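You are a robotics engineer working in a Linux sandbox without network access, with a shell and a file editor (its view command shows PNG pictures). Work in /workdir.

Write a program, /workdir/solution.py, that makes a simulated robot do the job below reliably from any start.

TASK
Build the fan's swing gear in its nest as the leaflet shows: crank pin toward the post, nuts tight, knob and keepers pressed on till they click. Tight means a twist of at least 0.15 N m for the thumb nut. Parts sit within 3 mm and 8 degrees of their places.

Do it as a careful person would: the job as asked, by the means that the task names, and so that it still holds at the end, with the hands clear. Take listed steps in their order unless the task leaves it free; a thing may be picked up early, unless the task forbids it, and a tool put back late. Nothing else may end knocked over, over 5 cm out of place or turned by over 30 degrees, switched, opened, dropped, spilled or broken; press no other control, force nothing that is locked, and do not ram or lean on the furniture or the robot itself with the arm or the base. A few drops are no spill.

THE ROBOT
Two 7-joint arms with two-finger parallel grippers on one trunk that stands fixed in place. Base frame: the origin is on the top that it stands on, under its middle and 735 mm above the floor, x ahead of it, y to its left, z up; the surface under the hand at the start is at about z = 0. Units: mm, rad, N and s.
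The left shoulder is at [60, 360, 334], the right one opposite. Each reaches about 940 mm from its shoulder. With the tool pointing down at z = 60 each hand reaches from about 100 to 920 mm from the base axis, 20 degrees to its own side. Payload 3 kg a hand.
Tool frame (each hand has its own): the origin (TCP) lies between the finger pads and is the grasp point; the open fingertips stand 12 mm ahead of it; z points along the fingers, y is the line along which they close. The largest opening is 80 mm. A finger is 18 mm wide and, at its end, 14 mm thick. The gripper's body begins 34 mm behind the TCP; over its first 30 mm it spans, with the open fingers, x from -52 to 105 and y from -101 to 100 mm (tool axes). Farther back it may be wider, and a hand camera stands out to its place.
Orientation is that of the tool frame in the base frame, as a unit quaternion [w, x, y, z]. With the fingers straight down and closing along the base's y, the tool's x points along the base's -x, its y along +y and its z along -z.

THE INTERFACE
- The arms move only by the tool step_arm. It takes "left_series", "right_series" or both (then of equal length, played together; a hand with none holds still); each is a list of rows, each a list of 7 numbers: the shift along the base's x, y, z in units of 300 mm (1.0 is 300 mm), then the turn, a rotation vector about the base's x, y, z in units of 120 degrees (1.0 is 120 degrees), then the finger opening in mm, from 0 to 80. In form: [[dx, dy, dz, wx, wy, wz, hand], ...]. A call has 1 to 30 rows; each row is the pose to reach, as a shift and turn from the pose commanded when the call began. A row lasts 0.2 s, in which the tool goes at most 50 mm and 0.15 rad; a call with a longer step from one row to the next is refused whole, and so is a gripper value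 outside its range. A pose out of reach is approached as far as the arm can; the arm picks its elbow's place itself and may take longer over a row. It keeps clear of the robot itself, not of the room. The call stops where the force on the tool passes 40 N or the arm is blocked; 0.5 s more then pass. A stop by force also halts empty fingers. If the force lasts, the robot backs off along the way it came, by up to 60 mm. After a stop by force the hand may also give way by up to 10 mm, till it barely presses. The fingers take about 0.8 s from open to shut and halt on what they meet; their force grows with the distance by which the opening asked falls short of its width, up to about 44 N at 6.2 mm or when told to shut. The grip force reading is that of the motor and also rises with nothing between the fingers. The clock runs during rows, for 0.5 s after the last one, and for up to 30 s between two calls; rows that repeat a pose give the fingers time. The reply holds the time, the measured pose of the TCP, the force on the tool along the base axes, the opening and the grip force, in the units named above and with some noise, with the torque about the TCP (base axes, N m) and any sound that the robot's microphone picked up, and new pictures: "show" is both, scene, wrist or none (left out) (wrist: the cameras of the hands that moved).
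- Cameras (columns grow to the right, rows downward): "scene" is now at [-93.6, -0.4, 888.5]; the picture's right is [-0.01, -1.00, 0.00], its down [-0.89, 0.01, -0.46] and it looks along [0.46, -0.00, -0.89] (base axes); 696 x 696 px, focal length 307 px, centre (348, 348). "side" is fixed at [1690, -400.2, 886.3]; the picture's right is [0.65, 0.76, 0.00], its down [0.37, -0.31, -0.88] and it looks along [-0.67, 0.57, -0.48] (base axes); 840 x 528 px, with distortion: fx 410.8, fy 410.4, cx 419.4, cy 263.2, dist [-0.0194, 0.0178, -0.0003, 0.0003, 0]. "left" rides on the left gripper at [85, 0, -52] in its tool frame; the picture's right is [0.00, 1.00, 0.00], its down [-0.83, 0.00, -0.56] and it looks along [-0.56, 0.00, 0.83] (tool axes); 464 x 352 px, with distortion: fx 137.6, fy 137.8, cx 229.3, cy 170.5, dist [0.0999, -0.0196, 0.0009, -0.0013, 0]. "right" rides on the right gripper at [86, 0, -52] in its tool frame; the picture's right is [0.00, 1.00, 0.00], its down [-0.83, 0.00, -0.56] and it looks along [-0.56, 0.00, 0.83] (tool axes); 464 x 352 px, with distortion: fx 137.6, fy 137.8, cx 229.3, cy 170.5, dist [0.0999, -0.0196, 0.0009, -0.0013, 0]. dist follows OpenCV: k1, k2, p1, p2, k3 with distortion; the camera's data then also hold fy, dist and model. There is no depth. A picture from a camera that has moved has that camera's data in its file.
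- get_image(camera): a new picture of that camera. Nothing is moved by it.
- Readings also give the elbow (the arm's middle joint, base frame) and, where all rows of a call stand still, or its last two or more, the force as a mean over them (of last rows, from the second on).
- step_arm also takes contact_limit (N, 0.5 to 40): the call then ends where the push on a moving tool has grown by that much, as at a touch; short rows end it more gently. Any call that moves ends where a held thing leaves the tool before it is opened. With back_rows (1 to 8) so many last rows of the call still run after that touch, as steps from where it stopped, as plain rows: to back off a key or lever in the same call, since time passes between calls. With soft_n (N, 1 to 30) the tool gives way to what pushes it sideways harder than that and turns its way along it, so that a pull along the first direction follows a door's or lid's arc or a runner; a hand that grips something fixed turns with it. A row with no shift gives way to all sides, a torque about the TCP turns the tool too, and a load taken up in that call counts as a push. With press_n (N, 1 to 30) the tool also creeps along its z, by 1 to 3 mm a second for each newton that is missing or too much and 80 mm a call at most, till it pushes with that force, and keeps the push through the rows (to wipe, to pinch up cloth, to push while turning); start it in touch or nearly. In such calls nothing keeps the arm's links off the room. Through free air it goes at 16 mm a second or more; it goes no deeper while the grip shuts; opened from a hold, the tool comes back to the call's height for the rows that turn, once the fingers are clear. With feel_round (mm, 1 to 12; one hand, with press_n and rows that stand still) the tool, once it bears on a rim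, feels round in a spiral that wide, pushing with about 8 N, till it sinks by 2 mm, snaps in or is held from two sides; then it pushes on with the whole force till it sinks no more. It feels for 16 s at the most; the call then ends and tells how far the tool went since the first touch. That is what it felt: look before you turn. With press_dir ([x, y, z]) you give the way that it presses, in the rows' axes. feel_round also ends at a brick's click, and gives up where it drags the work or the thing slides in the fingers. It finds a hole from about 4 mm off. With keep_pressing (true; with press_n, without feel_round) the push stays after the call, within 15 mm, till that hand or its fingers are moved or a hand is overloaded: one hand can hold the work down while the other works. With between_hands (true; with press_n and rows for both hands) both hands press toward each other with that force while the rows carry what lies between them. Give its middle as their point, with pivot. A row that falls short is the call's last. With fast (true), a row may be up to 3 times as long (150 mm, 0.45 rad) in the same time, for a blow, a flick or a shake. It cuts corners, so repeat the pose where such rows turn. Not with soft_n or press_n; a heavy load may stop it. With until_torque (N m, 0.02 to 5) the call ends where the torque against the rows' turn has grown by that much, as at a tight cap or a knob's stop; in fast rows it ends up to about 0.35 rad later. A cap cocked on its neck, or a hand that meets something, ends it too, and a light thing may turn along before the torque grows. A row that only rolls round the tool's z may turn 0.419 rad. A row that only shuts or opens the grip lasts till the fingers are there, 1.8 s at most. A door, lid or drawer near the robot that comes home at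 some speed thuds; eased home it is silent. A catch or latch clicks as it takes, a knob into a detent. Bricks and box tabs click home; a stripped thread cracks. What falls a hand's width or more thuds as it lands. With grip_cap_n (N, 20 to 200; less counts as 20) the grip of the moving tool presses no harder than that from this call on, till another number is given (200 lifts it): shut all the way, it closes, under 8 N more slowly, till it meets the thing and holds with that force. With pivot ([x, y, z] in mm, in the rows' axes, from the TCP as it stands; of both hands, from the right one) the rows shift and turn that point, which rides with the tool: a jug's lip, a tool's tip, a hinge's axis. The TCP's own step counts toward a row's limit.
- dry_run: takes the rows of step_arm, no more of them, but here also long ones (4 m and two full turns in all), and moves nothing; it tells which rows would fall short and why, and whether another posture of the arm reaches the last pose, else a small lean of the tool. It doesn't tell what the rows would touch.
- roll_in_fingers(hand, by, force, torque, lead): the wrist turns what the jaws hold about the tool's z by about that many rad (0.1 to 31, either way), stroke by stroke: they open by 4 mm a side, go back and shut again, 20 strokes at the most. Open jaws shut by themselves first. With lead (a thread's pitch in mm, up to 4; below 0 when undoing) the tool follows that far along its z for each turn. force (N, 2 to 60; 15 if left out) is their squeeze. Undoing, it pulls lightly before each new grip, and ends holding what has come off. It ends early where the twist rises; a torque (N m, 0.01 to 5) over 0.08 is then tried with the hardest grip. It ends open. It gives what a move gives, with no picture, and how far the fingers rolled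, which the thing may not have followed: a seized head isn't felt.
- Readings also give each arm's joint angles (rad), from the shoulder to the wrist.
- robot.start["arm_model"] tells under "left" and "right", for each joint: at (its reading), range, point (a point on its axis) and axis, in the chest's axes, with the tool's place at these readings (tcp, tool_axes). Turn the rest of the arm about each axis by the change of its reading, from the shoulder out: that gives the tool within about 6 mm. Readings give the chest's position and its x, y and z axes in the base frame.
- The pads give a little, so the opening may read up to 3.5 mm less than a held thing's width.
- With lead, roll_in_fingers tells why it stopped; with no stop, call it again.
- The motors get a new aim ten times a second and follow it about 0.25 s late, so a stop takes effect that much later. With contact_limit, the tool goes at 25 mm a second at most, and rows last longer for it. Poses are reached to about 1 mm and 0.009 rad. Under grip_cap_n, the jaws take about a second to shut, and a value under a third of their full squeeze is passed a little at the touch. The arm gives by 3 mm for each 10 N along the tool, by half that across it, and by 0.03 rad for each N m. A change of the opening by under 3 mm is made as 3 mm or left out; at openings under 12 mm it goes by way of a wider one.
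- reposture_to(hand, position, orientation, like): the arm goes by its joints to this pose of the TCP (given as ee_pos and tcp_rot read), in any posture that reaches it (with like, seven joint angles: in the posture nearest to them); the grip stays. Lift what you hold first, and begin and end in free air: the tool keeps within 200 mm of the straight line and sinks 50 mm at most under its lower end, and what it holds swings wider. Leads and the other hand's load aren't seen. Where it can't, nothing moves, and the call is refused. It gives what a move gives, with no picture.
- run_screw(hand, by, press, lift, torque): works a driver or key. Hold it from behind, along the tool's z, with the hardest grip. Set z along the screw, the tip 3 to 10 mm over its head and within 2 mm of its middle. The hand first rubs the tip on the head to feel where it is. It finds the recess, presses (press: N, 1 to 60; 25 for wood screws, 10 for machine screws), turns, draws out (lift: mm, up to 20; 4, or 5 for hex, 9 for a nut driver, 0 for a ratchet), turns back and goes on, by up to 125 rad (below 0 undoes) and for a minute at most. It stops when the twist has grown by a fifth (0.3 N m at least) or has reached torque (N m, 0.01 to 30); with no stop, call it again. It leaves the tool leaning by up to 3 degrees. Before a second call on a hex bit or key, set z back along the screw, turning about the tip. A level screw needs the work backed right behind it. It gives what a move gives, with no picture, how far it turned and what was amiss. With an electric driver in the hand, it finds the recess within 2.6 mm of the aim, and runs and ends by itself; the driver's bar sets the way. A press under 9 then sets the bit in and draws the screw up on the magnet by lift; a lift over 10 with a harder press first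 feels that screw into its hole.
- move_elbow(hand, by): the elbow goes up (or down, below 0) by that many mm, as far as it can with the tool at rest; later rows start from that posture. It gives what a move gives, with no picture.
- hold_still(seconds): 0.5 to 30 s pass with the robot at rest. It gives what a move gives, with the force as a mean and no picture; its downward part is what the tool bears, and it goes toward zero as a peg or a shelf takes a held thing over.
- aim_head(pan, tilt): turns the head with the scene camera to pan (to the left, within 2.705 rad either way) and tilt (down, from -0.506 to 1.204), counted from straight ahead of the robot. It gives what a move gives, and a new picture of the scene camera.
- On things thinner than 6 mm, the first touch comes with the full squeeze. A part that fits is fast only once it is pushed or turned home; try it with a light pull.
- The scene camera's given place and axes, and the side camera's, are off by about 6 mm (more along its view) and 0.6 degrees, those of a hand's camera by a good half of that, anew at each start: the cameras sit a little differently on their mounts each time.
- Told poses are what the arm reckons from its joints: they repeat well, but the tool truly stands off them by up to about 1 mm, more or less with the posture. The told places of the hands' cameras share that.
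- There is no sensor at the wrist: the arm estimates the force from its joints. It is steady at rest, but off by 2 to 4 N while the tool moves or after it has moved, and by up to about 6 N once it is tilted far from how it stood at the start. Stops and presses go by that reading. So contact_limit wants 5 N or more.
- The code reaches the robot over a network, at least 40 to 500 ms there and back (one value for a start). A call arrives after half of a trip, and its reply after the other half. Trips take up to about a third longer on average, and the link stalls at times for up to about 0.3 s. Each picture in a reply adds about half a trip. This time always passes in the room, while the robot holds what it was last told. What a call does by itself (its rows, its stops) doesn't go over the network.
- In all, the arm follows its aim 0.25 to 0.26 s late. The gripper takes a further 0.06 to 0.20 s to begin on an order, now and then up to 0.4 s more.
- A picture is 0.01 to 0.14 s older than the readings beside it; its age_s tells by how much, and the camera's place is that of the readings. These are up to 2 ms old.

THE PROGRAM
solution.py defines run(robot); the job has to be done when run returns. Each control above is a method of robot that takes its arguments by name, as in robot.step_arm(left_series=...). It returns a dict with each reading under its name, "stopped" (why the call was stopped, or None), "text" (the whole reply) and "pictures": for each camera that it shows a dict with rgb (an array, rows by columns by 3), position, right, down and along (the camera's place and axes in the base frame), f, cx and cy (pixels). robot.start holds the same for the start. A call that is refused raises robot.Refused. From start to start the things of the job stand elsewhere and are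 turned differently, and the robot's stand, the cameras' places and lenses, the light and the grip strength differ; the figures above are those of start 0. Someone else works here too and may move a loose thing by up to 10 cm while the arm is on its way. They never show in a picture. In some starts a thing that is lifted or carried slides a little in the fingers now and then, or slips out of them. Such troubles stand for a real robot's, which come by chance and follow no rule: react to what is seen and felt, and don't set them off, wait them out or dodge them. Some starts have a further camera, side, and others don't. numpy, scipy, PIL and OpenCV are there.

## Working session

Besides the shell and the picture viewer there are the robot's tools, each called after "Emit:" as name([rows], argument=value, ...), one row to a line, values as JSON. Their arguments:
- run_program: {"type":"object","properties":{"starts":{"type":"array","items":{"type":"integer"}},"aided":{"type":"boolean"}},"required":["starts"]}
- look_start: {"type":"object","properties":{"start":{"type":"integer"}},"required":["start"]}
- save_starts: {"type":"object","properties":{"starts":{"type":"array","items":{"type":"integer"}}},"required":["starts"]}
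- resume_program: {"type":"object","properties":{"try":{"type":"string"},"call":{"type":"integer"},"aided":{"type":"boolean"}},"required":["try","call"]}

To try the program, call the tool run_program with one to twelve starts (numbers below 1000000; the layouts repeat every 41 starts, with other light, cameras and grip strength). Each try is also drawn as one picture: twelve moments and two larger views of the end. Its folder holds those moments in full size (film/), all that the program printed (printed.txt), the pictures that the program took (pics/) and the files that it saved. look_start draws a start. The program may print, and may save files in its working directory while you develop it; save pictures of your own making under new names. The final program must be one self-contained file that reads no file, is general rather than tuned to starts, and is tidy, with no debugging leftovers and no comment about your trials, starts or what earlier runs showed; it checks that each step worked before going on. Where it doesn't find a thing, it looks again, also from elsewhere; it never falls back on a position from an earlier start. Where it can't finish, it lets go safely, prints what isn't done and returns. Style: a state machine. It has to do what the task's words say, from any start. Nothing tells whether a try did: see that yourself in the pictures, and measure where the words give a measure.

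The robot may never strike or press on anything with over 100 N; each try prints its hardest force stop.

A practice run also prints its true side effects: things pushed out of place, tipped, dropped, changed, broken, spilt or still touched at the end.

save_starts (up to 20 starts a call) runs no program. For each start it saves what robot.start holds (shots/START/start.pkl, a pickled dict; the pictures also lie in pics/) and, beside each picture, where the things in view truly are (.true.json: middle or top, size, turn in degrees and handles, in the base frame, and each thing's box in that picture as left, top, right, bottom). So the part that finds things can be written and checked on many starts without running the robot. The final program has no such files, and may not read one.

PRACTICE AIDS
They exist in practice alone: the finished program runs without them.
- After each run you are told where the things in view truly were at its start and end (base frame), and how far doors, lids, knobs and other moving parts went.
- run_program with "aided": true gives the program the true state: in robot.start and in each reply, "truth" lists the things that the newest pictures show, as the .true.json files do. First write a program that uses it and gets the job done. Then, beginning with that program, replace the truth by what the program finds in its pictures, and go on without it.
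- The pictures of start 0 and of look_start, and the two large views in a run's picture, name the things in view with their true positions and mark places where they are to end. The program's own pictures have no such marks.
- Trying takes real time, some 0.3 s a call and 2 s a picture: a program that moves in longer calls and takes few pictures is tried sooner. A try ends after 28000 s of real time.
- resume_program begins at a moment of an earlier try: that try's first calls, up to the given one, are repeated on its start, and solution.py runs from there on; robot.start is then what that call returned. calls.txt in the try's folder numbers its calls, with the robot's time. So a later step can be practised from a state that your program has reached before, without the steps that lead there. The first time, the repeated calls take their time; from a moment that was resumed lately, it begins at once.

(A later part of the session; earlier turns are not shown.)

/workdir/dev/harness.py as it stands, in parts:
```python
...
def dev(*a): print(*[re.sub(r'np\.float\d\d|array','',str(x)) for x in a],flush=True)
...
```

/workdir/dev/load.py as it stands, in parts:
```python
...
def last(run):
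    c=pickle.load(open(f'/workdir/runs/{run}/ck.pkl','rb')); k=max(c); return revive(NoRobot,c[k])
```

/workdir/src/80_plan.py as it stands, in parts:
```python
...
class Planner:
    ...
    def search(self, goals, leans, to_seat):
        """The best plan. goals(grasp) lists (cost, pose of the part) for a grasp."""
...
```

```bash
cd /workdir && cat > /tmp/r.py <<'E'
import pickle,sys,numpy as np
np.set_printoptions(precision=3,suppress=True,linewidth=200)
for run in sys.argv[1:]:
    print(run); T=pickle.load(open(f'/workdir/runs/{run}/trace.pkl','rb'))
    T=[t for t in T if not isinstance(t[3],str)]
    for i,(n,name,k,r) in enumerate(T):
        if name=='roll_in_fingers' or (i+1<len(T) and T[i+1][1]=='roll_in_fingers'):
            h=k.get('hand') or ('left' if 'left_series' in k else 'right'); t0=T[i-1][3].get('time_s',0)
            p=np.array(r[h+'_ee_pos']); w,x,y,z=r[h+'_tcp_rot']
            from scipy.spatial.transform import Rotation
            R=Rotation.from_quat([x,y,z,w]).as_matrix()
            nut=[(t['centre'],t['yaw'],t['foot_top_z']) for t in r.get('truth',[]) if t['name']=='thumb nut' and np.linalg.norm(np.array(t['centre'])[:2]-p[:2])<20]
            case=[(t['centre'],t['yaw']) for t in r.get('truth',[]) if t['name']=='gear case']
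            print(n,name[:4],'%.0fs'%(r['time_s']-t0),p,'tilt %.1f'%np.degrees(np.arccos(-R[2,2])),'w',r[h+'_grip_width'],r.get('fingers rolled'),r.get('strokes'),(r['stopped'] or '')[:9],nut,case)
E
python3 /tmp/r.py 021_start{0,3,4,7,8,5,1,10,11}; cat runs/021_start0/calls.txt | sed -n 335,342p | cut -c1-300
```

```text
021_start0
337 step 579s [402.7  50.3  81.2] tilt 0.3 w 23.8 None None stopped i [([401.0, 50.0, 72.0], -85.0, [66.0, 79.0])] [([360.0, 32.0, 45.0], -90.0)]
338 roll 66s [400.1  50.4  78.5] tilt 0.3 w 38.6 20.42 7  [([401.0, 50.0, 69.0], -163.0, [63.0, 76.0])] [([360.0, 32.0, 45.0], -90.0)]
339 roll 64s [400.4  50.7  76.7] tilt 0.8 w 37.5 15.708 6  [([401.0, 50.0, 67.0], 17.0, [60.0, 73.0])] [([360.0, 32.0, 45.0], -90.0)]
340 roll 70s [400.   52.3  79.1] tilt 0.7 w 37.3 15.708 6  [([401.0, 50.0, 66.0], -123.0, [60.0, 73.0])] [([360.0, 32.0, 45.0], -91.0)]
021_start3
368 step 657s [402.4  50.1  81.8] tilt 0.1 w 23.0 None None stopped i [([401.0, 50.0, 72.0], 72.0, [66.0, 79.0])] [([360.0, 32.0, 45.0], -90.0)]
369 roll 65s [400.7  50.8  78.8] tilt 0.4 w 37.4 20.42 7  [([401.0, 51.0, 69.0], -19.0, [63.0, 76.0])] [([360.0, 32.0, 45.0], -90.0)]
370 roll 61s [400.2  50.7  75.8] tilt 0.5 w 37.4 15.708 6  [([401.0, 50.0, 67.0], 160.0, [60.0, 73.0])] [([360.0, 32.0, 45.0], -90.0)]
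371 roll 67s [400.   49.9  78.4] tilt 0.5 w 37.4 15.708 6  [([401.0, 50.0, 66.0], 34.0, [60.0, 73.0])] [([360.0, 32.0, 45.0], -91.0)]
021_start4
375 step 713s [350.7  99.9  80.4] tilt 0.1 w 23.0 None None stopped i [([351.0, 100.0, 72.0], 107.0, [66.0, 79.0])] [([310.0, 82.0, 45.0], -90.0)]
376 roll 65s [350.7 100.4  76.3] tilt 0.9 w 36.4 20.595 7  [([351.0, 101.0, 69.0], 7.0, [63.0, 76.0])] [([310.0, 82.0, 45.0], -90.0)]
377 roll 61s [350.8 101.2  75.7] tilt 0.6 w 37.4 15.708 6  [([351.0, 101.0, 67.0], -173.0, [60.0, 73.0])] [([310.0, 82.0, 45.0], -90.0)]
378 roll 67s [349.9 100.5  77.5] tilt 1.4 w 37.1 15.708 6  [([351.0, 100.0, 66.0], 68.0, [60.0, 73.0])] [([310.0, 82.0, 45.0], -91.0)]
021_start7
353 step 3s [402.2  49.9  80.6] tilt 0.2 w 24.1 None None stopped i [([401.0, 50.0, 72.0], -93.0, [66.0, 79.0])] [([360.0, 32.0, 45.0], -90.0)]
354 roll 66s [400.9  51.2  78.3] tilt 0.8 w 38.5 20.42 7  [([401.0, 50.0, 69.0], 175.0, [63.0, 76.0])] [([360.0, 32.0, 45.0], -90.0)]
355 roll 62s [400.4  50.7  75.9] tilt 0.5 w 38.5 15.708 6  [([401.0, 50.0, 67.0], -7.0, [60.0, 73.0])] [([360.0, 32.0, 45.0], -90.0)]
356 roll 37s [400.3  50.6  75.5] tilt 0.0 w 38.1 2.426 4 the twist [([401.0, 50.0, 66.0], -138.0, [60.0, 73.0])] [([360.0, 32.0, 45.0], -90.0)]
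384 step 2s [320.   50.4  80.8] tilt 0.3 w 24.1 None None stopped i [([319.0, 50.0, 72.0], -61.0, [66.0, 79.0])] [([360.0, 32.0, 45.0], -90.0)]
385 roll 64s [318.4  50.7  78.1] tilt 0.3 w 38.1 20.595 7  [([318.0, 51.0, 69.0], -164.0, [63.0, 76.0])] [([359.0, 33.0, 45.0], -90.0)]
386 roll 62s [318.3  50.9  76.5] tilt 0.6 w 37.4 15.708 6  [([318.0, 51.0, 67.0], 8.0, [60.0, 73.0])] [([359.0, 33.0, 45.0], -90.0)]
387 roll 79s [318.5  51.3  80.1] tilt 0.8 w 37.4 15.656 7  [([319.0, 51.0, 66.0], -74.0, [60.0, 73.0])] [([360.0, 32.0, 45.0], -91.0)]
021_start8
349 step 672s [401.7  49.6  80.7] tilt 0.3 w 23.2 None None stopped i [([401.0, 50.0, 72.0], 33.0, [66.0, 79.0])] [([360.0, 32.0, 45.0], -90.0)]
350 roll 65s [400.4  50.2  77.8] tilt 0.7 w 37.4 20.42 7  [([401.0, 50.0, 69.0], -56.0, [63.0, 76.0])] [([360.0, 32.0, 45.0], -90.0)]
351 roll 62s [400.3  50.6  76.1] tilt 0.7 w 37.4 15.708 6  [([401.0, 50.0, 67.0], 125.0, [60.0, 73.0])] [([359.0, 32.0, 45.0], -90.0)]
352 roll 74s [400.4  49.4  78.9] tilt 0.5 w 36.9 13.003 7 the twist [([401.0, 50.0, 66.0], -9.0, [60.0, 73.0])] [([360.0, 31.0, 45.0], -90.0)]
403 step 2s [319.6  49.9  80.5] tilt 0.2 w 23.2 None None stopped i [([318.0, 50.0, 72.0], 141.0, [66.0, 79.0])] [([359.0, 32.0, 45.0], -90.0)]
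404 roll 65s [318.2  50.6  77.8] tilt 0.7 w 36.5 20.595 7  [([318.0, 50.0, 69.0], 42.0, [63.0, 76.0])] [([359.0, 32.0, 45.0], -90.0)]
405 roll 61s [318.4  50.7  77.8] tilt 0.6 w 37.4 15.708 6  [([318.0, 50.0, 67.0], -138.0, [60.0, 73.0])] [([359.0, 32.0, 45.0], -90.0)]
406 roll 84s [318.6  50.6  82.8] tilt 0.3 w 36.7 15.481 7 the twist [([319.0, 50.0, 66.0], 119.0, [60.0, 73.0])] [([360.0, 32.0, 45.0], -90.0)]
021_start5
329 step 10s [403.   50.9  80.9] tilt 0.7 w 23.8 None None stopped i [([402.0, 50.0, 72.0], 26.0, [66.0, 79.0])] [([361.0, 32.0, 45.0], -90.0)]
330 roll 64s [400.6  50.9  77. ] tilt 0.9 w 37.4 20.42 7  [([401.0, 50.0, 69.0], -55.0, [63.0, 76.0])] [([360.0, 32.0, 45.0], -90.0)]
331 roll 60s [401.   51.4  73.9] tilt 1.2 w 37.4 15.708 6  [([401.0, 51.0, 67.0], 124.0, [60.0, 73.0])] [([360.0, 32.0, 45.0], -90.0)]
332 roll 54s [400.2  50.1  74.3] tilt 1.1 w 37.2 7.4 6 the twist [([401.0, 50.0, 66.0], -20.0, [60.0, 73.0])] [([360.0, 32.0, 45.0], -90.0)]
359 step 2s [319.1  49.8  81.4] tilt 0.4 w 23.0 None None stopped i [([319.0, 49.0, 72.0], 179.0, [66.0, 79.0])] [([360.0, 32.0, 45.0], -90.0)]
360 roll 65s [318.5  51.3  76.7] tilt 0.8 w 36.5 20.595 7  [([318.0, 50.0, 69.0], 79.0, [63.0, 76.0])] [([359.0, 32.0, 45.0], -90.0)]
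361 roll 61s [318.3  50.8  75.4] tilt 0.7 w 37.4 15.708 6  [([318.0, 50.0, 67.0], -101.0, [60.0, 73.0])] [([359.0, 32.0, 45.0], -90.0)]
362 roll 75s [318.4  51.1  77.9] tilt 0.9 w 37.2 14.19 7 the twist [([319.0, 50.0, 66.0], 164.0, [60.0, 73.0])] [([360.0, 32.0, 45.0], -90.0)]
021_start1
366 step 687s [401.6 -50.3  81. ] tilt 0.3 w 23.4 None None stopped i [([401.0, -50.0, 72.0], 43.0, [66.0, 79.0])] [([360.0, -68.0, 45.0], -90.0)]
367 roll 65s [400.7 -49.   77.8] tilt 0.8 w 37.4 20.595 7  [([401.0, -49.0, 69.0], -63.0, [63.0, 76.0])] [([360.0, -68.0, 45.0], -90.0)]
368 roll 63s [400.8 -48.3  77.1] tilt 1.2 w 37.4 15.708 6  [([401.0, -49.0, 67.0], 115.0, [60.0, 73.0])] [([360.0, -68.0, 45.0], -90.0)]
369 roll 34s [400.6 -49.7  77.4] tilt 1.7 w 36.9 1.937 4 the twist [([401.0, -50.0, 66.0], 1.0, [60.0, 73.0])] [([360.0, -68.0, 45.0], -90.0)]
419 step 952s [319.3 -49.6  81. ] tilt 0.2 w 23.8 None None stopped i [([318.0, -50.0, 72.0], -97.0, [66.0, 79.0])] [([359.0, -68.0, 45.0], -90.0)]
420 roll 65s [318.4 -49.8  78.5] tilt 0.7 w 38.0 20.769 7  [([318.0, -49.0, 69.0], 150.0, [63.0, 76.0])] [([359.0, -67.0, 45.0], -90.0)]
421 roll 61s [318.1 -49.5  76.2] tilt 0.6 w 37.4 15.708 6  [([318.0, -49.0, 67.0], -37.0, [60.0, 73.0])] [([359.0, -67.0, 45.0], -90.0)]
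422 roll 48s [318.9 -49.3  77.8] tilt 0.4 w 37.2 5.603 6 the twist [([319.0, -49.0, 66.0], -116.0, [60.0, 73.0])] [([360.0, -68.0, 45.0], -91.0)]
021_start10
394 step 6s [401.8   0.7  81.3] tilt 0.5 w 23.2 None None stopped i [([401.0, 1.0, 72.0], -108.0, [66.0, 79.0])] [([360.0, -18.0, 45.0], -90.0)]
395 roll 64s [400.8   0.5  76.9] tilt 1.3 w 37.4 20.595 7  [([401.0, 0.0, 69.0], 151.0, [63.0, 76.0])] [([360.0, -18.0, 45.0], -90.0)]
396 roll 61s [401.1   0.2  73.5] tilt 1.3 w 37.4 15.708 6  [([401.0, 0.0, 67.0], -29.0, [60.0, 73.0])] [([360.0, -18.0, 45.0], -90.0)]
397 roll 34s [401.3   0.   73.2] tilt 0.9 w 37.2 2.304 4 the twist [([401.0, 0.0, 66.0], -150.0, [60.0, 73.0])] [([360.0, -18.0, 45.0], -89.0)]
430 step 2s [318.6  -0.5  80.9] tilt 0.5 w 23.6 None None stopped i [([319.0, 0.0, 72.0], -101.0, [66.0, 79.0])] [([360.0, -18.0, 45.0], -90.0)]
431 roll 66s [318.7  -0.3  79.4] tilt 0.5 w 37.4 17.279 7  [([319.0, -1.0, 70.0], -16.0, [63.0, 76.0])] [([360.0, -18.0, 45.0], -90.0)]
432 roll 63s [318.8  -0.8  77.3] tilt 0.8 w 37.4 15.708 6  [([318.0, 0.0, 67.0], 162.0, [61.0, 74.0])] [([359.0, -18.0, 45.0], -90.0)]
433 roll 49s [319.6  -0.2  76.6] tilt 0.8 w 37.2 5.288 5 the twist [([319.0, 0.0, 66.0], -122.0, [60.0, 73.0])] [([360.0, -18.0, 45.0], -90.0)]
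021_start11
359 step 626s [400.6 -50.7  80.3] tilt 0.2 w 24.1 None None stopped i [([401.0, -51.0, 72.0], -86.0, [66.0, 79.0])] [([360.0, -69.0, 45.0], -90.0)]
360 roll 64s [399.9 -50.8  77.4] tilt 0.7 w 38.3 20.595 7  [([401.0, -50.0, 69.0], 174.0, [63.0, 76.0])] [([360.0, -68.0, 45.0], -90.0)]
361 roll 61s [400.2 -49.5  75.7] tilt 0.5 w 38.4 15.708 6  [([401.0, -50.0, 67.0], 6.0, [60.0, 73.0])] [([360.0, -68.0, 45.0], -90.0)]
362 roll 36s [400.8 -50.4  76.5] tilt 0.5 w 37.2 2.95 5 the twist [([401.0, -50.0, 66.0], -125.0, [60.0, 73.0])] [([360.0, -68.0, 45.0], -90.0)]
390 step 836s [319.5 -51.   80.9] tilt 0.4 w 23.3 None None stopped i [([319.0, -50.0, 72.0], -2.0, [66.0, 79.0])] [([360.0, -68.0, 45.0], -90.0)]
391 roll 66s [318.2 -51.   76.7] tilt 0.5 w 37.4 17.279 7  [([318.0, -51.0, 70.0], 90.0, [63.0, 76.0])] [([359.0, -69.0, 45.0], -90.0)]
392 roll 63s [318.5 -50.6  74.1] tilt 0.6 w 37.4 15.708 6  [([318.0, -51.0, 67.0], -90.0, [61.0, 74.0])] [([359.0, -69.0, 45.0], -90.0)]
393 roll 48s [318.5 -50.8  72.2] tilt 0.6 w 37.4 5.288 5 the twist [([319.0, -50.0, 66.0], -21.0, [60.0, 73.0])] [([360.0, -68.0, 45.0], -90.0)]
335 576.6 s step_arm
336 576.7 s get_image
337 578.8 s step_arm
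338 644.5 s roll_in_fingers
339 708.0 s roll_in_fingers
340 778.0 s roll_in_fingers
341 778.7 s step_arm
342 779.7 s step_arm
```

```bash
cd /workdir && cut -c1-230 runs/021_start2/dev.txt | awk '/step 0 worm shaft: choose/{p=1} p' | head -120; grep -h "SOUND" runs/021_start*/dev.txt | cut -c1-150 | sort | uniq -c | grep -v snap
```

```text
[133] t=280 cpu=34 pic=35 step 0 worm shaft: choose
  plan [(3.91)] True right [259.26 219.    34.18] yaw -0 lean -0 -> [319.06 101.78  41.31] yaw -0 lean -0
[133] t=280 cpu=36 pic=35 step 0 worm shaft: approach
  near [ 0.48 -1.48  0.  ] [-0.    0.   -0.08] 0.55 contrast [0.62] [295.23 218.94  25.81] [(([294., 220.,  26.]), -90.0, 0)]
[141] t=300 cpu=36 pic=36 step 0 worm shaft: grip
  width 12.4 [ 0.6 -0.6 -1.9] [ 0.07  0.23 -0.48]
  in hand [ 0.83 -0.09  0.08] [0.   0.64 0.  ] 0.52 TRUE [(([-0.03,  0.98,  0.03]), (-90.0, 1))]
[144] t=304 cpu=36 pic=37 step 0 worm shaft: carry
[147] t=311 cpu=36 pic=37 step 0 worm shaft: align
  in hand [-0.18  0.32 -0.02] [-0.    0.47  0.  ] 0.67 TRUE [(([0.19, 0.51, 0.65]), (-90.0, 11))]
  case [-0.26 -0.5   0.32] 0.57 error [  0.04  -0.28 -18.53] [-0.1   0.12 -0.07]
[148] t=311 cpu=37 pic=38 step 0 worm shaft: insert
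  short by 6.8 [0.51 0.37] [ 0.4 -1.1 -0.6]
  felt, short by 0.0 [ 0.41 -1.83] [-0.9 -0.3  0.3] ["right joints allow a turn about the tool's z of: [1.745, -5.411]", 'the right tool went since the first touch: [-0.2, -2.0, -0.1]', 'stopped in row 3 (right hand): it sank and 
[150] t=320 cpu=37 pic=38 step 0 worm shaft: release
[152] t=323 cpu=37 pic=38 step 0 worm shaft: verify
  verify [-0.27 -1.66 -0.41] [0.02 0.81 0.  ] 0.56 TRUE [(([-0.56, -1.72,  0.19]), (-90.0, 10))] -90.1
[159] t=336 cpu=37 pic=40 step 1 idler axle: choose
  plan [(1.36)] True right [270.51 370.46  47.81] yaw 40 lean 0 -> [359.99  56.31  50.81] yaw 40 lean 0
[159] t=336 cpu=39 pic=40 step 1 idler axle: approach
  near [0.6  0.36 0.03] [0. 0. 0.] 0.86 contrast [0.59] [271.11 370.82  31.14] [(([270., 370.,  32.]), -90.0, 0)]
[164] t=351 cpu=39 pic=41 step 1 idler axle: grip
  width 5.0 [ 0.6 -2.4  0.5] [ 0.29 -0.02  0.16]
  in hand [0.01 0.34 0.  ] [-0.02 -0.05 -0.  ] 0.89 TRUE [(([ 1.4 ,  0.26, -0.74]), (-90.0, 1))]
[167] t=355 cpu=39 pic=42 step 1 idler axle: carry
[170] t=364 cpu=39 pic=42 step 1 idler axle: align
  in hand [-0.53  0.11 -0.01] [-0.   -0.39  0.  ] 0.96 TRUE [(([ 1.67, -0.07,  0.44]), (-90.0, 1))]
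  case [-0.62 -0.49  0.18] 0.66 error [ -0.93  -0.36 -17.17] [-0.26 -0.    0.43]
  in hand [ 1.8  -0.08  0.07] [ 0.01  1.35 -0.  ] 0.9 TRUE [(([ 1.79,  0.08, -0.17]), (-89.0, 0))]
  case [-0.46 -0.39  0.14] 0.67 error [  0.04  -0.06 -12.59] [ 0.19 -0.   -0.08]
[173] t=365 cpu=39 pic=44 step 1 idler axle: insert
  short by 0.1 [0.21 0.56] [ 0.7 -3.7  3.8]
[174] t=369 cpu=39 pic=44 step 1 idler axle: release
[176] t=372 cpu=39 pic=44 step 1 idler axle: verify
  verify [-1.01 -0.53 -0.35] [-0.28  0.71 -0.  ] 0.94 TRUE [(([ 0.01, -0.31,  0.89]), (-89.0, 0))] -0.1
[182] t=381 cpu=39 pic=46 step 2 clutch spindle: choose
  plan [(0.34)] True right [270.39 300.46  59.81] yaw 40 lean 0 -> [360.03  82.31  62.81] yaw 50 lean 0
[182] t=381 cpu=40 pic=46 step 2 clutch spindle: approach
  near [0.5  0.14 0.04] [0. 0. 0.] 0.73 contrast [0.34] [270.89 300.6   43.35] [(([270., 300.,  44.]), -90.0, 0)]
[186] t=392 cpu=40 pic=47 step 2 clutch spindle: grip
  width 7.7 [-0.2 -2.1  0. ] [ 0.01 -0.2  -0.05]
  in hand [1.38 0.27 0.08] [ 0.05 -2.21 -0.  ] 0.78 TRUE [(([ 1.45,  0.42, -0.4 ]), (-90.0, 0))]
[189] t=396 cpu=40 pic=48 step 2 clutch spindle: carry
[192] t=404 cpu=40 pic=48 step 2 clutch spindle: align
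  in hand [1.36 0.11 0.09] [ 0.12 -2.21 -0.  ] 0.79 TRUE [(([ 1.66, -0.47,  0.33]), (-79.0, 0))]
  case [-0.7  -0.43 -0.07] 0.64 error [ -0.53  -0.76 -17.14] [-0.21 -0.07  0.56]
  in hand [1.18 0.11 0.08] [ 0.06 -2.21  0.  ] 0.76 TRUE [(([ 2.  , -0.09,  0.03]), (-78.0, 1))]
  case [-0.36 -0.45  0.3 ] 0.62 error [ -0.73   0.47 -13.44] [ 0.32  0.01 -0.3 ]
  in hand [1.19 0.18 0.08] [ 0.08 -2.44 -0.  ] 0.72 TRUE [(([ 1.68, -0.09, -0.45]), (-78.0, 0))]
  case [-0.54 -0.63 -0.07] 0.63 error [  0.31   0.27 -12.34] [-0.17 -0.01  0.18]
[198] t=410 cpu=40 pic=51 step 2 clutch spindle: insert
  short by 0.24 [0.2  0.85] [ 0.4 -0.7  1.7]
[199] t=412 cpu=40 pic=51 step 2 clutch spindle: release
[201] t=415 cpu=40 pic=51 step 2 clutch spindle: verify
  verify [-0.81 -0.23  0.31] [-1.4   0.14  0.  ] 0.36 TRUE [(([-1.03, -1.31,  0.69]), (-78.0, 0))] 9.9
[208] t=426 cpu=41 pic=53 step 3 idler gear: choose
  plan [(2.43)] True right [311.63 381.26  35.81] yaw 40 lean 0 -> [359.99  56.31  47.81] yaw 40 lean 0
[208] t=426 cpu=43 pic=53 step 3 idler gear: approach
  near [ 0.3  -0.1  -0.02] [0. 0. 0.] 0.88 contrast [0.68] [311.93 381.16  22.94] [(([312., 381.,  23.]), 56.0, 0)]
[213] t=442 cpu=43 pic=54 step 3 idler gear: grip
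  width 13.3 [ 1.4 -1.3  0.8] [-0.23  0.34  0.31]
  in hand [0.42 0.04 0.03] [-0.01 -0.45 -0.  ] 0.77 TRUE [(([-0.36,  0.41,  0.17]), (56.0, 0))]
[216] t=446 cpu=43 pic=55 step 3 idler gear: carry
[219] t=454 cpu=43 pic=55 step 3 idler gear: align
  in hand [ 0.81 -0.22  0.03] [ 0.   -0.09 -0.  ] 0.3 TRUE [(([ 0.05, -0.27,  2.86]), (55.0, 1))]
  case [-0.58 -0.73  0.01] 0.69 error [ -0.49  -0.65 -37.89] [ 0.09 -0.06  0.53]
  in hand [ 1.01 -0.05  0.04] [-0.    0.14  0.  ] 0.32 TRUE [(([ 0.07, -0.4 ,  2.89]), (56.0, 1))]
  case [-0.67 -0.59 -0.02] 0.69 error [ -0.51   0.39 -33.96] [ 0.06 -0.01  0.04]
  in hand [1.26 0.09 0.02] [-0.01 -0.    0.  ] 0.37 TRUE [(([-0.28,  0.08,  2.79]), (56.0, 0))]
  case [-0.3  -0.42  0.05] 0.68 error [  0.81   0.1  -33.79] [-0.29 -0.1  -0.38]
[225] t=460 cpu=43 pic=58 step 3 idler gear: insert
  short by 2.74 [0.36 0.22] [-0.6 -1.6  0.2]
  felt, short by 2.84 [-0.94  1.12] [ 4.8 -5.3  5.7] ["right joints allow a turn about the tool's z of: [2.618, -4.538]", 'the right tool went since the first touch: [-1.5, 0.8, 0.0]']
  TROUBLE the idler gear does not go in
[227] t=482 cpu=43 pic=58 step 3 idler gear: recover
[228] t=483 cpu=43 pic=58 step 3 idler gear: align
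  in hand [ 1.13  0.09 -0.03] [0.   0.95 0.  ] 0.38 TRUE [(([-0.35,  0.52,  2.41]), (57.0, 0))]
  case [-1.   -0.33  0.06] 0.67 error [  1.84  -1.44 -34.4 ] [-0.32  0.37 -1.09]
  in hand [ 1.    0.07 -0.01] [-0.01  0.69  0.  ] 0.35 TRUE [(([-0.15, -0.09,  2.38]), (56.0, 1))]
  case [-0.83 -0.18  0.15] 0.66 error [  0.32   0.2  -34.27] [ 0.26 -0.07 -0.1 ]
[231] t=485 cpu=44 pic=60 step 3 idler gear: insert
  short by 2.73 [-0.35  0.71] [ 0.6 -1.6  0.6]
  felt, short by 3.03 [ 0.55 -1.79] [-0.1 -0.3  0.2] ["right joints allow a turn about the tool's z of: [2.618, -4.538]", 'the right tool went since the first touch: [0.5, -2.7, 0.5]', 'stopped in row 3 (right hand): it sank and b
  TROUBLE the idler gear does not go in
[233] t=496 cpu=44 pic=60 step 3 idler gear: recover
[234] t=497 cpu=44 pic=60 step 3 idler gear: align
  in hand [ 0.87  0.35 -0.02] [-0.01  0.92 -0.  ] 0.35 TRUE [(([ 0.25, -0.07,  2.77]), (57.0, 1))]
  case [-0.5  -0.56 -0.08] 0.7 error [ -0.71   1.39 -37.9 ] [-0.91  0.33 -1.36]
  in hand [ 0.69  0.26 -0.06] [-0.01  1.28  0.  ] 0.31 TRUE [(([-0.03,  0.34,  3.07]), (56.0, 0))]
  case [-0.45 -0.52 -0.12] 0.69 error [  0.32   0.06 -34.23] [ 0.09 -0.02  0.02]
[237] t=499 cpu=44 pic=62 step 3 idler gear: insert
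  short by 2.9 [-0.11  0.37] [ 0.8 -2.7  0.7]
  felt, short by 3.5 [-1.01 -1.03] [ 2.1 -0.8 -0.9] ["right joints allow a turn about the tool's z of: [2.443, -4.712]", 'the right tool went since the first touch: [-1.2, -1.3, 0.6]', 'stopped in row 3 (right hand): it sank and b
  TROUBLE the idler gear does not go in
[239] t=510 cpu=44 pic=62 step 3 idler gear: recover
[240] t=511 cpu=44 pic=62 step 3 idler gear: align
  in hand [ 0.65 -0.18 -0.09] [0.01 1.66 0.  ] 0.41 TRUE [(([-0.34,  0.09,  2.95]), (56.0, 1))]
  case [-0.66 -0.25  0.26] 0.66 error [  0.45   1.28 -37.72] [-0.41  0.53  0.09]
  in hand [ 0.72 -0.   -0.04] [-0.    1.06  0.  ] 0.35 TRUE [(([-0.52,  0.08,  2.85]), (56.0, 1))]
  case [-0.54 -0.39  0.05] 0.68 error [ -0.23   0.34 -33.84] [ 0.13  0.07 -0.42]
  in hand [ 0.76 -0.09  0.01] [-0.    0.23 -0.  ] 0.33 TRUE [(([-0.46, -0.34,  2.88]), (56.0, 1))]
  case [-0.76 -0.11  0.18] 0.68 error [ -0.22   0.24 -33.73] [0.13 0.05 0.09]
[245] t=515 cpu=44 pic=65 step 3 idler gear: insert
  short by 2.69 [0.17 0.56] [ 1.9 -1.6  0.7]
  felt, short by 3.39 [-0.43 -2.14] [ 1.2 -0.6 -0.1] ["right joints allow a turn about the tool's z of: [2.618, -4.712]", 'the right tool went since the first touch: [-0.7, -2.7, 0.7]', 'stopped in row 3 (right hand): it sank and 
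  TROUBLE the idler gear does not go in
[247] t=525 cpu=44 pic=65 step 3 idler gear: recover
[247] t=525 cpu=44 pic=65 step 3 idler gear: give_up
Not done: idler gear, crank gear, worm gear, clutch spring, lid, thumb nut, thumb nut, link, pull knob, keeper, keeper
```

```bash
cd /workdir && cat > /tmp/s.py <<'E'
import re,sys,glob,numpy as np
np.set_printoptions(precision=1,suppress=True,linewidth=200)
for f in sorted(sum([glob.glob(f'/workdir/runs/{r}*/dev.txt') for r in sys.argv[1:]],[])):
    st='';last=None
    for l in open(f):
        if l.startswith('['): st=l.split('step ')[1].strip(); n=l.split(']')[0][1:]
        if l.startswith('  in hand'):
            m=re.search(r'TRUE \[\(\(\[(.*?)\]\), \((.*?)\)',l)
            if not m: continue
            t=np.array(eval('['+m.group(1)+']')); y,tilt=eval(m.group(2))
            if st.endswith('grip'): last=(t,tilt); seen=False
            elif last and not seen and (np.linalg.norm(t-last[0])>1.6 or abs(tilt-last[1])>2):
                seen=True; print(f.split('/')[3],n,st,'true',last[0],'->',t,'tilt',last[1],tilt,l[:l.index('TRUE')])
E
python3 /tmp/s.py 021; grep -c "" runs/021_start*/dev.txt; grep -h -B3 -A3 "felt" runs/021_start{0,1,3,4,5,7,8,10,11}/dev.txt | grep -E "insert$|short by" | cut -c1-130 | head -70
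```

```text
021_start0 138 0 worm shaft: align true [ 0.2  0.5 -0.2] -> [ 0.7  0.2 -0. ] tilt 0 10   in hand [-0.21  0.5  -0.04] [-0.    0.74 -0.  ] 0.71 
021_start0 160 1 idler axle: align true [-0.6 -1.2 -1. ] -> [-1.4  0.5  1. ] tilt 0 0   in hand [-1.37  0.08 -0.05] [-0.   -0.97  0.  ] 1.0 
021_start0 233 4 crank gear: align true [ 0.4 -0.9 -0.8] -> [ 0.1  0.9 -0.2] tilt 1 1   in hand [-0.67 -0.05  0.09] [0.17 0.13 0.34] 0.67 
021_start0 366 8 thumb nut: align true [ 0.1 -0.5  0.8] -> [-0.9 -0.2  1. ] tilt 0 33   in hand [-1.1  -0.02 -0.1 ] [-0.   -1.25 -0.  ] 0.24 
021_start1 147 0 worm shaft: align true [ 0.7  0.4 -0.5] -> [ 1.5 -0.2 -0.3] tilt 1 11   in hand [-0.42  0.17 -0.  ] [ 0.   -0.41  0.  ] 0.86 
021_start10 175 0 worm shaft: align true [0.6 0.4 0.3] -> [0.7 0.1 0.5] tilt 0 10   in hand [0.46 0.16 0.04] [-0.    0.55 -0.  ] 0.65 
021_start10 291 4 crank gear: align true [ 1.8  0.3 -0.5] -> [ 0.8 -0.4 -0.4] tilt 40 1   in hand [0.74 0.13 0.05] [-0.    0.5   0.05] 0.63 
021_start11 143 0 worm shaft: align true [ 0.9  0.5 -0.1] -> [ 1.3 -0.2 -0.1] tilt 0 10   in hand [-0.08 -0.08 -0.02] [ 0.    0.37 -0.  ] 0.82 
021_start11 329 7 lid: align true [ 2.  -0.7 -0.3] -> [ 0.5 -1.  -0.6] tilt 0 0   in hand [ 0.57  0.01 -0.59] [-0.09  0.07 -0.08] 0.91 
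021_start11 386 9 thumb nut: align true [-0.  -0.9 -0.3] -> [-0.1  0.9  0.4] tilt 0 0   in hand [-0.09 -0.09  0.01] [-0.01  0.02  0.  ] 0.87 
021_start11 436 11 pull knob: align true [ 1.8 -0.9 -0.3] -> [ 0.6  0.3 -0.2] tilt 0 0   in hand [-0.08 -0.1  -0.08] [ 0.01  0.26 -0.  ] 0.56 
021_start2 147 0 worm shaft: align true [-0.  1.  0.] -> [0.2 0.5 0.7] tilt 1 11   in hand [-0.18  0.32 -0.02] [-0.    0.47  0.  ] 0.67 
021_start2 219 3 idler gear: align true [-0.4  0.4  0.2] -> [ 0.1 -0.3  2.9] tilt 0 1   in hand [ 0.81 -0.22  0.03] [ 0.   -0.09 -0.  ] 0.3 
021_start3 148 0 worm shaft: align true [0.6 0.9 0.3] -> [0.7 0.1 0.6] tilt 0 10   in hand [ 0.03 -0.09  0.01] [ 0.    0.89 -0.  ] 0.73 
021_start3 336 7 lid: align true [ 1.9 -0.7  0.3] -> [-0.8 -0.8  0.5] tilt 0 0   in hand [ 0.42 -0.41 -0.28] [ 0.09 -0.04 -0.05] 0.81 
021_start3 397 8 thumb nut: align true [0.3 0.3 1.5] -> [-1.4 -0.3  1.6] tilt 0 30   in hand [-1.78 -0.09 -0.11] [-0.01 -0.27  0.  ] 0.34 
021_start4 138 0 worm shaft: align true [ 1.8 -0.3 -0.4] -> [ 1.4 -0.4  0.1] tilt 1 11   in hand [ 0.62 -0.73 -0.07] [0. 0. 0.] 0.54 
021_start4 405 8 thumb nut: align true [0.  0.3 1.5] -> [-0.8  0.   1.6] tilt 0 27   in hand [-1.9  -0.08 -0.11] [-0.   -0.43 -0.  ] 0.36 
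021_start5 142 0 worm shaft: align true [-0.   0.6  0.2] -> [0.7 0.5 0.1] tilt 0 10   in hand [0.85 0.24 0.09] [-0.    1.33 -0.  ] 0.79 
021_start7 143 0 worm shaft: align true [ 1.   0.  -0.2] -> [ 0.9 -0.  -0.4] tilt 0 10   in hand [-0.5   0.26 -0.03] [-0.    0.17 -0.  ] 0.65 
021_start7 413 9 thumb nut: align true [-0.1  0.2  0.7] -> [0.8 0.1 1.4] tilt 0 15   in hand [-0.1 -0.   0. ] [0.   0.08 0.  ] 0.42 
021_start8 139 0 worm shaft: align true [ 1.8 -0.3 -0.5] -> [ 1.8  0.6 -0.9] tilt 1 10   in hand [-0.04 -0.13  0.02] [ 0.    0.33 -0.  ] 0.75 
021_start8 531 13 keeper: align true [ 0.7 -0.1 -0.8] -> [ 1.   0.2 -2.6] tilt 0 0   in hand [-1.89 -0.14 -0.15] [0.   0.63 0.  ] 0.69 
runs/021_start0/dev.txt:250
runs/021_start1/dev.txt:357
runs/021_start10/dev.txt:342
runs/021_start11/dev.txt:333
runs/021_start2/dev.txt:153
runs/021_start3/dev.txt:262
runs/021_start4/dev.txt:274
runs/021_start5/dev.txt:317
runs/021_start7/dev.txt:293
runs/021_start8/dev.txt:401
[161] t=290 cpu=39 pic=43 step 1 idler axle: insert
  short by 8.94 [-0.3  -0.37] [ 1.3 -0.6 -0.3]
  felt, short by 0.34 [ 1.7  -0.17] [-2.2  0.2  0.4] ["right joints allow a turn about the tool's z of: [2.618, -4.538]", 'the rig
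[239] t=408 cpu=46 pic=63 step 4 crank gear: insert
  short by 7.47 [-0.1   1.02] [-1.5 -0.6  0.6]
  felt, short by -0.03 [2.9  0.52] [-0.8  0.5 -0.8] ["right joints allow a turn about the tool's z of: [2.967, -4.189]", 'the righ
[371] t=820 cpu=70 pic=94 step 8 thumb nut: insert
  short by 15.23 [1.83 0.26] [3.4 0.2 1.7]
  felt, short by 10.63 [7.03 1.36] [-1.3 -3.2  4.2] ["left joints allow a turn about the tool's z of: [5.236, -2.094]", 'the left 
[380] t=843 cpu=70 pic=97 step 8 thumb nut: insert
  short by 15.16 [1.93 0.32] [ 2.2 -1.7 -0.5]
  felt, short by 10.56 [4.33 2.32] [-0.8 -4.6  4. ] ["left joints allow a turn about the tool's z of: [5.236, -2.094]", 'the left 
[174] t=336 cpu=39 pic=45 step 1 idler axle: insert
  short by 8.18 [0.22 0.64] [-1.2  0.4 -1. ]
  felt, short by -0.22 [-0.28  0.14] [-0.2  2.7  3. ] ["right joints allow a turn about the tool's z of: [2.793, -4.538]", 'the ri
[246] t=461 cpu=46 pic=64 step 4 crank gear: insert
  short by 7.58 [0.   0.41] [-0.2  0.8  1.9]
  felt, short by -0.42 [0.5  0.31] [-1.4  0.8  0. ] ["right joints allow a turn about the tool's z of: [3.142, -4.189]", 'the righ
[449] t=1168 cpu=77 pic=110 step 10 link: insert
  short by 11.5 [-0.96 -0.55] [-1.4  0.2  1.3]
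  felt, short by -0.7 [-1.46  0.15] [-1.4 -2.9  9.5] ["left joints allow a turn about the tool's z of: [3.84, -3.142]", 'the left 
[475] t=1228 cpu=82 pic=117 step 11 pull knob: insert
  short by 7.92 [-0.72 -0.61] [-0.5  1.1  0.5]
  felt, short by 1.82 [-0.52  1.89] [-1.7 -1.3 11.6] ["left joints allow a turn about the tool's z of: [4.189, -4.189]", 'the left
[535] t=1351 cpu=90 pic=130 step 13 keeper: insert
  short by 6.6 [-0.68  0.24] [0.  1.5 0. ]
  felt, short by 1.1 [ 0.12 -1.06] [-3.1  3.2 -0.4] ["right joints allow a turn about the tool's z of: [3.142, -2.793]", 'the righ
[205] t=362 cpu=40 pic=54 step 2 clutch spindle: insert
  short by 7.83 [0.82 0.58] [0.3 0.6 2.2]
  felt, short by -0.07 [ 0.02 -0.02] [-1.3 -0.6  3.8] ["right joints allow a turn about the tool's z of: [2.618, -4.363]", 'the ri
[255] t=451 cpu=45 pic=66 step 4 crank gear: insert
  short by 7.46 [-0.61 -0.43] [0.2 0.9 1.9]
  felt, short by -1.14 [-2.81 -2.33] [0.4 0.4 1.3] ["left joints allow a turn about the tool's z of: [3.665, -3.491]", 'the left t
[398] t=892 cpu=65 pic=100 step 8 thumb nut: insert
  short by 38.16 [ 0.12 -0.52] [ 1.5  0.7 -2.4]
  felt, short by 31.76 [6.12 1.78] [-0.1 -0.7 -3.1] ["left joints allow a turn about the tool's z of: [5.061, -1.396]", 'the left 
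[407] t=913 cpu=65 pic=103 step 8 thumb nut: insert
  short by 13.91 [-1.6  -0.07] [ 0.5  0.8 -0.9]
  felt, short by 12.21 [-0.4   4.73] [ 0.7 -0.9  3. ] ["left joints allow a turn about the tool's z of: [5.061, -2.094]", 'the lef
[313] t=574 cpu=69 pic=79 step 6 clutch spring: insert
  short by 24.1 [-0.62  0.63] [0.4 0.6 0.2]
  felt, short by -0.0 [-2.02  1.23] [ 0.5 -2.9  8.6] ["left joints allow a turn about the tool's z of: [3.84, -3.665]", 'the left 
[342] t=646 cpu=71 pic=84 step 7 lid: insert
  short by 20.92 [0.88 0.87] [0.1 1.1 2.6]
  felt, short by 20.82 [1.48 2.97] [-0.8  1.4  9.6] ["left joints allow a turn about the tool's z of: [2.967, -2.967]", 'the left 
[411] t=954 cpu=84 pic=102 step 8 thumb nut: insert
  short by 13.5 [-2.28 -0.24] [-0.8  1.8 -3.5]
  felt, short by 11.3 [-2.58  1.76] [-3.  -0.1  2.9] ["left joints allow a turn about the tool's z of: [5.236, -1.396]", 'the left
[420] t=976 cpu=84 pic=105 step 8 thumb nut: insert
  short by 13.56 [-0.13 -1.06] [-0.1  2.4 -0.2]
  felt, short by 11.56 [-1.73 -0.26] [-3.2 -0.1  4.6] ["left joints allow a turn about the tool's z of: [5.236, -1.396]", 'the lef
[327] t=589 cpu=56 pic=81 step 8 thumb nut: insert
  short by 11.14 [ 0.58 -0.43] [ 0.4 -0.6 -0.4]
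  felt, short by 5.74 [2.28 0.37] [-2.2  1.9  1.9] ["left joints allow a turn about the tool's z of: [5.061, -2.094]", 'the left t
[388] t=1055 cpu=61 pic=95 step 10 link: insert
  short by 1.92 [0.2  0.27] [-0.6  0.5  0.4]
  felt, short by -0.38 [ 0.3  -1.83] [-0.2  0.9  2.3] ["left joints allow a turn about the tool's z of: [3.665, -3.491]", 'the lef
[191] t=384 cpu=39 pic=50 step 2 clutch spindle: insert
  short by 7.68 [-0.39  0.21] [ 3.  -1.9 -0.5]
  felt, short by -0.32 [ 0.71 -2.49] [ 2.7 -0.4 -1.4] ["right joints allow a turn about the tool's z of: [2.618, -4.363]", 'the ri
[419] t=1164 cpu=69 pic=106 step 9 thumb nut: insert
  short by 19.07 [0.09 0.52] [-0.1 -0.8 -1.1]
  felt, short by 16.47 [-0.11  0.02] [ 1.2 -0.2 -4. ] ["left joints allow a turn about the tool's z of: [4.712, -1.92]", 'the left
[428] t=1184 cpu=69 pic=109 step 9 thumb nut: insert
  short by 15.27 [-0.04 -0.66] [ 1.2 -0.3 -5.2]
  felt, short by 17.47 [-7.44 -5.46] [ 4.1  2.3 -1.9] ["left joints allow a turn about the tool's z of: [4.014, -1.92]", 'the left
[437] t=1203 cpu=70 pic=112 step 9 thumb nut: insert
  short by 15.8 [0.43 1.61] [ 0.8 -0.6 -4.4]
  felt, short by 16.0 [-2.37 -0.09] [1.7 0.9 0.1] ["left joints allow a turn about the tool's z of: [4.712, -1.92]", 'the left too
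[432] t=1210 cpu=193 pic=109 step 10 link: insert
```

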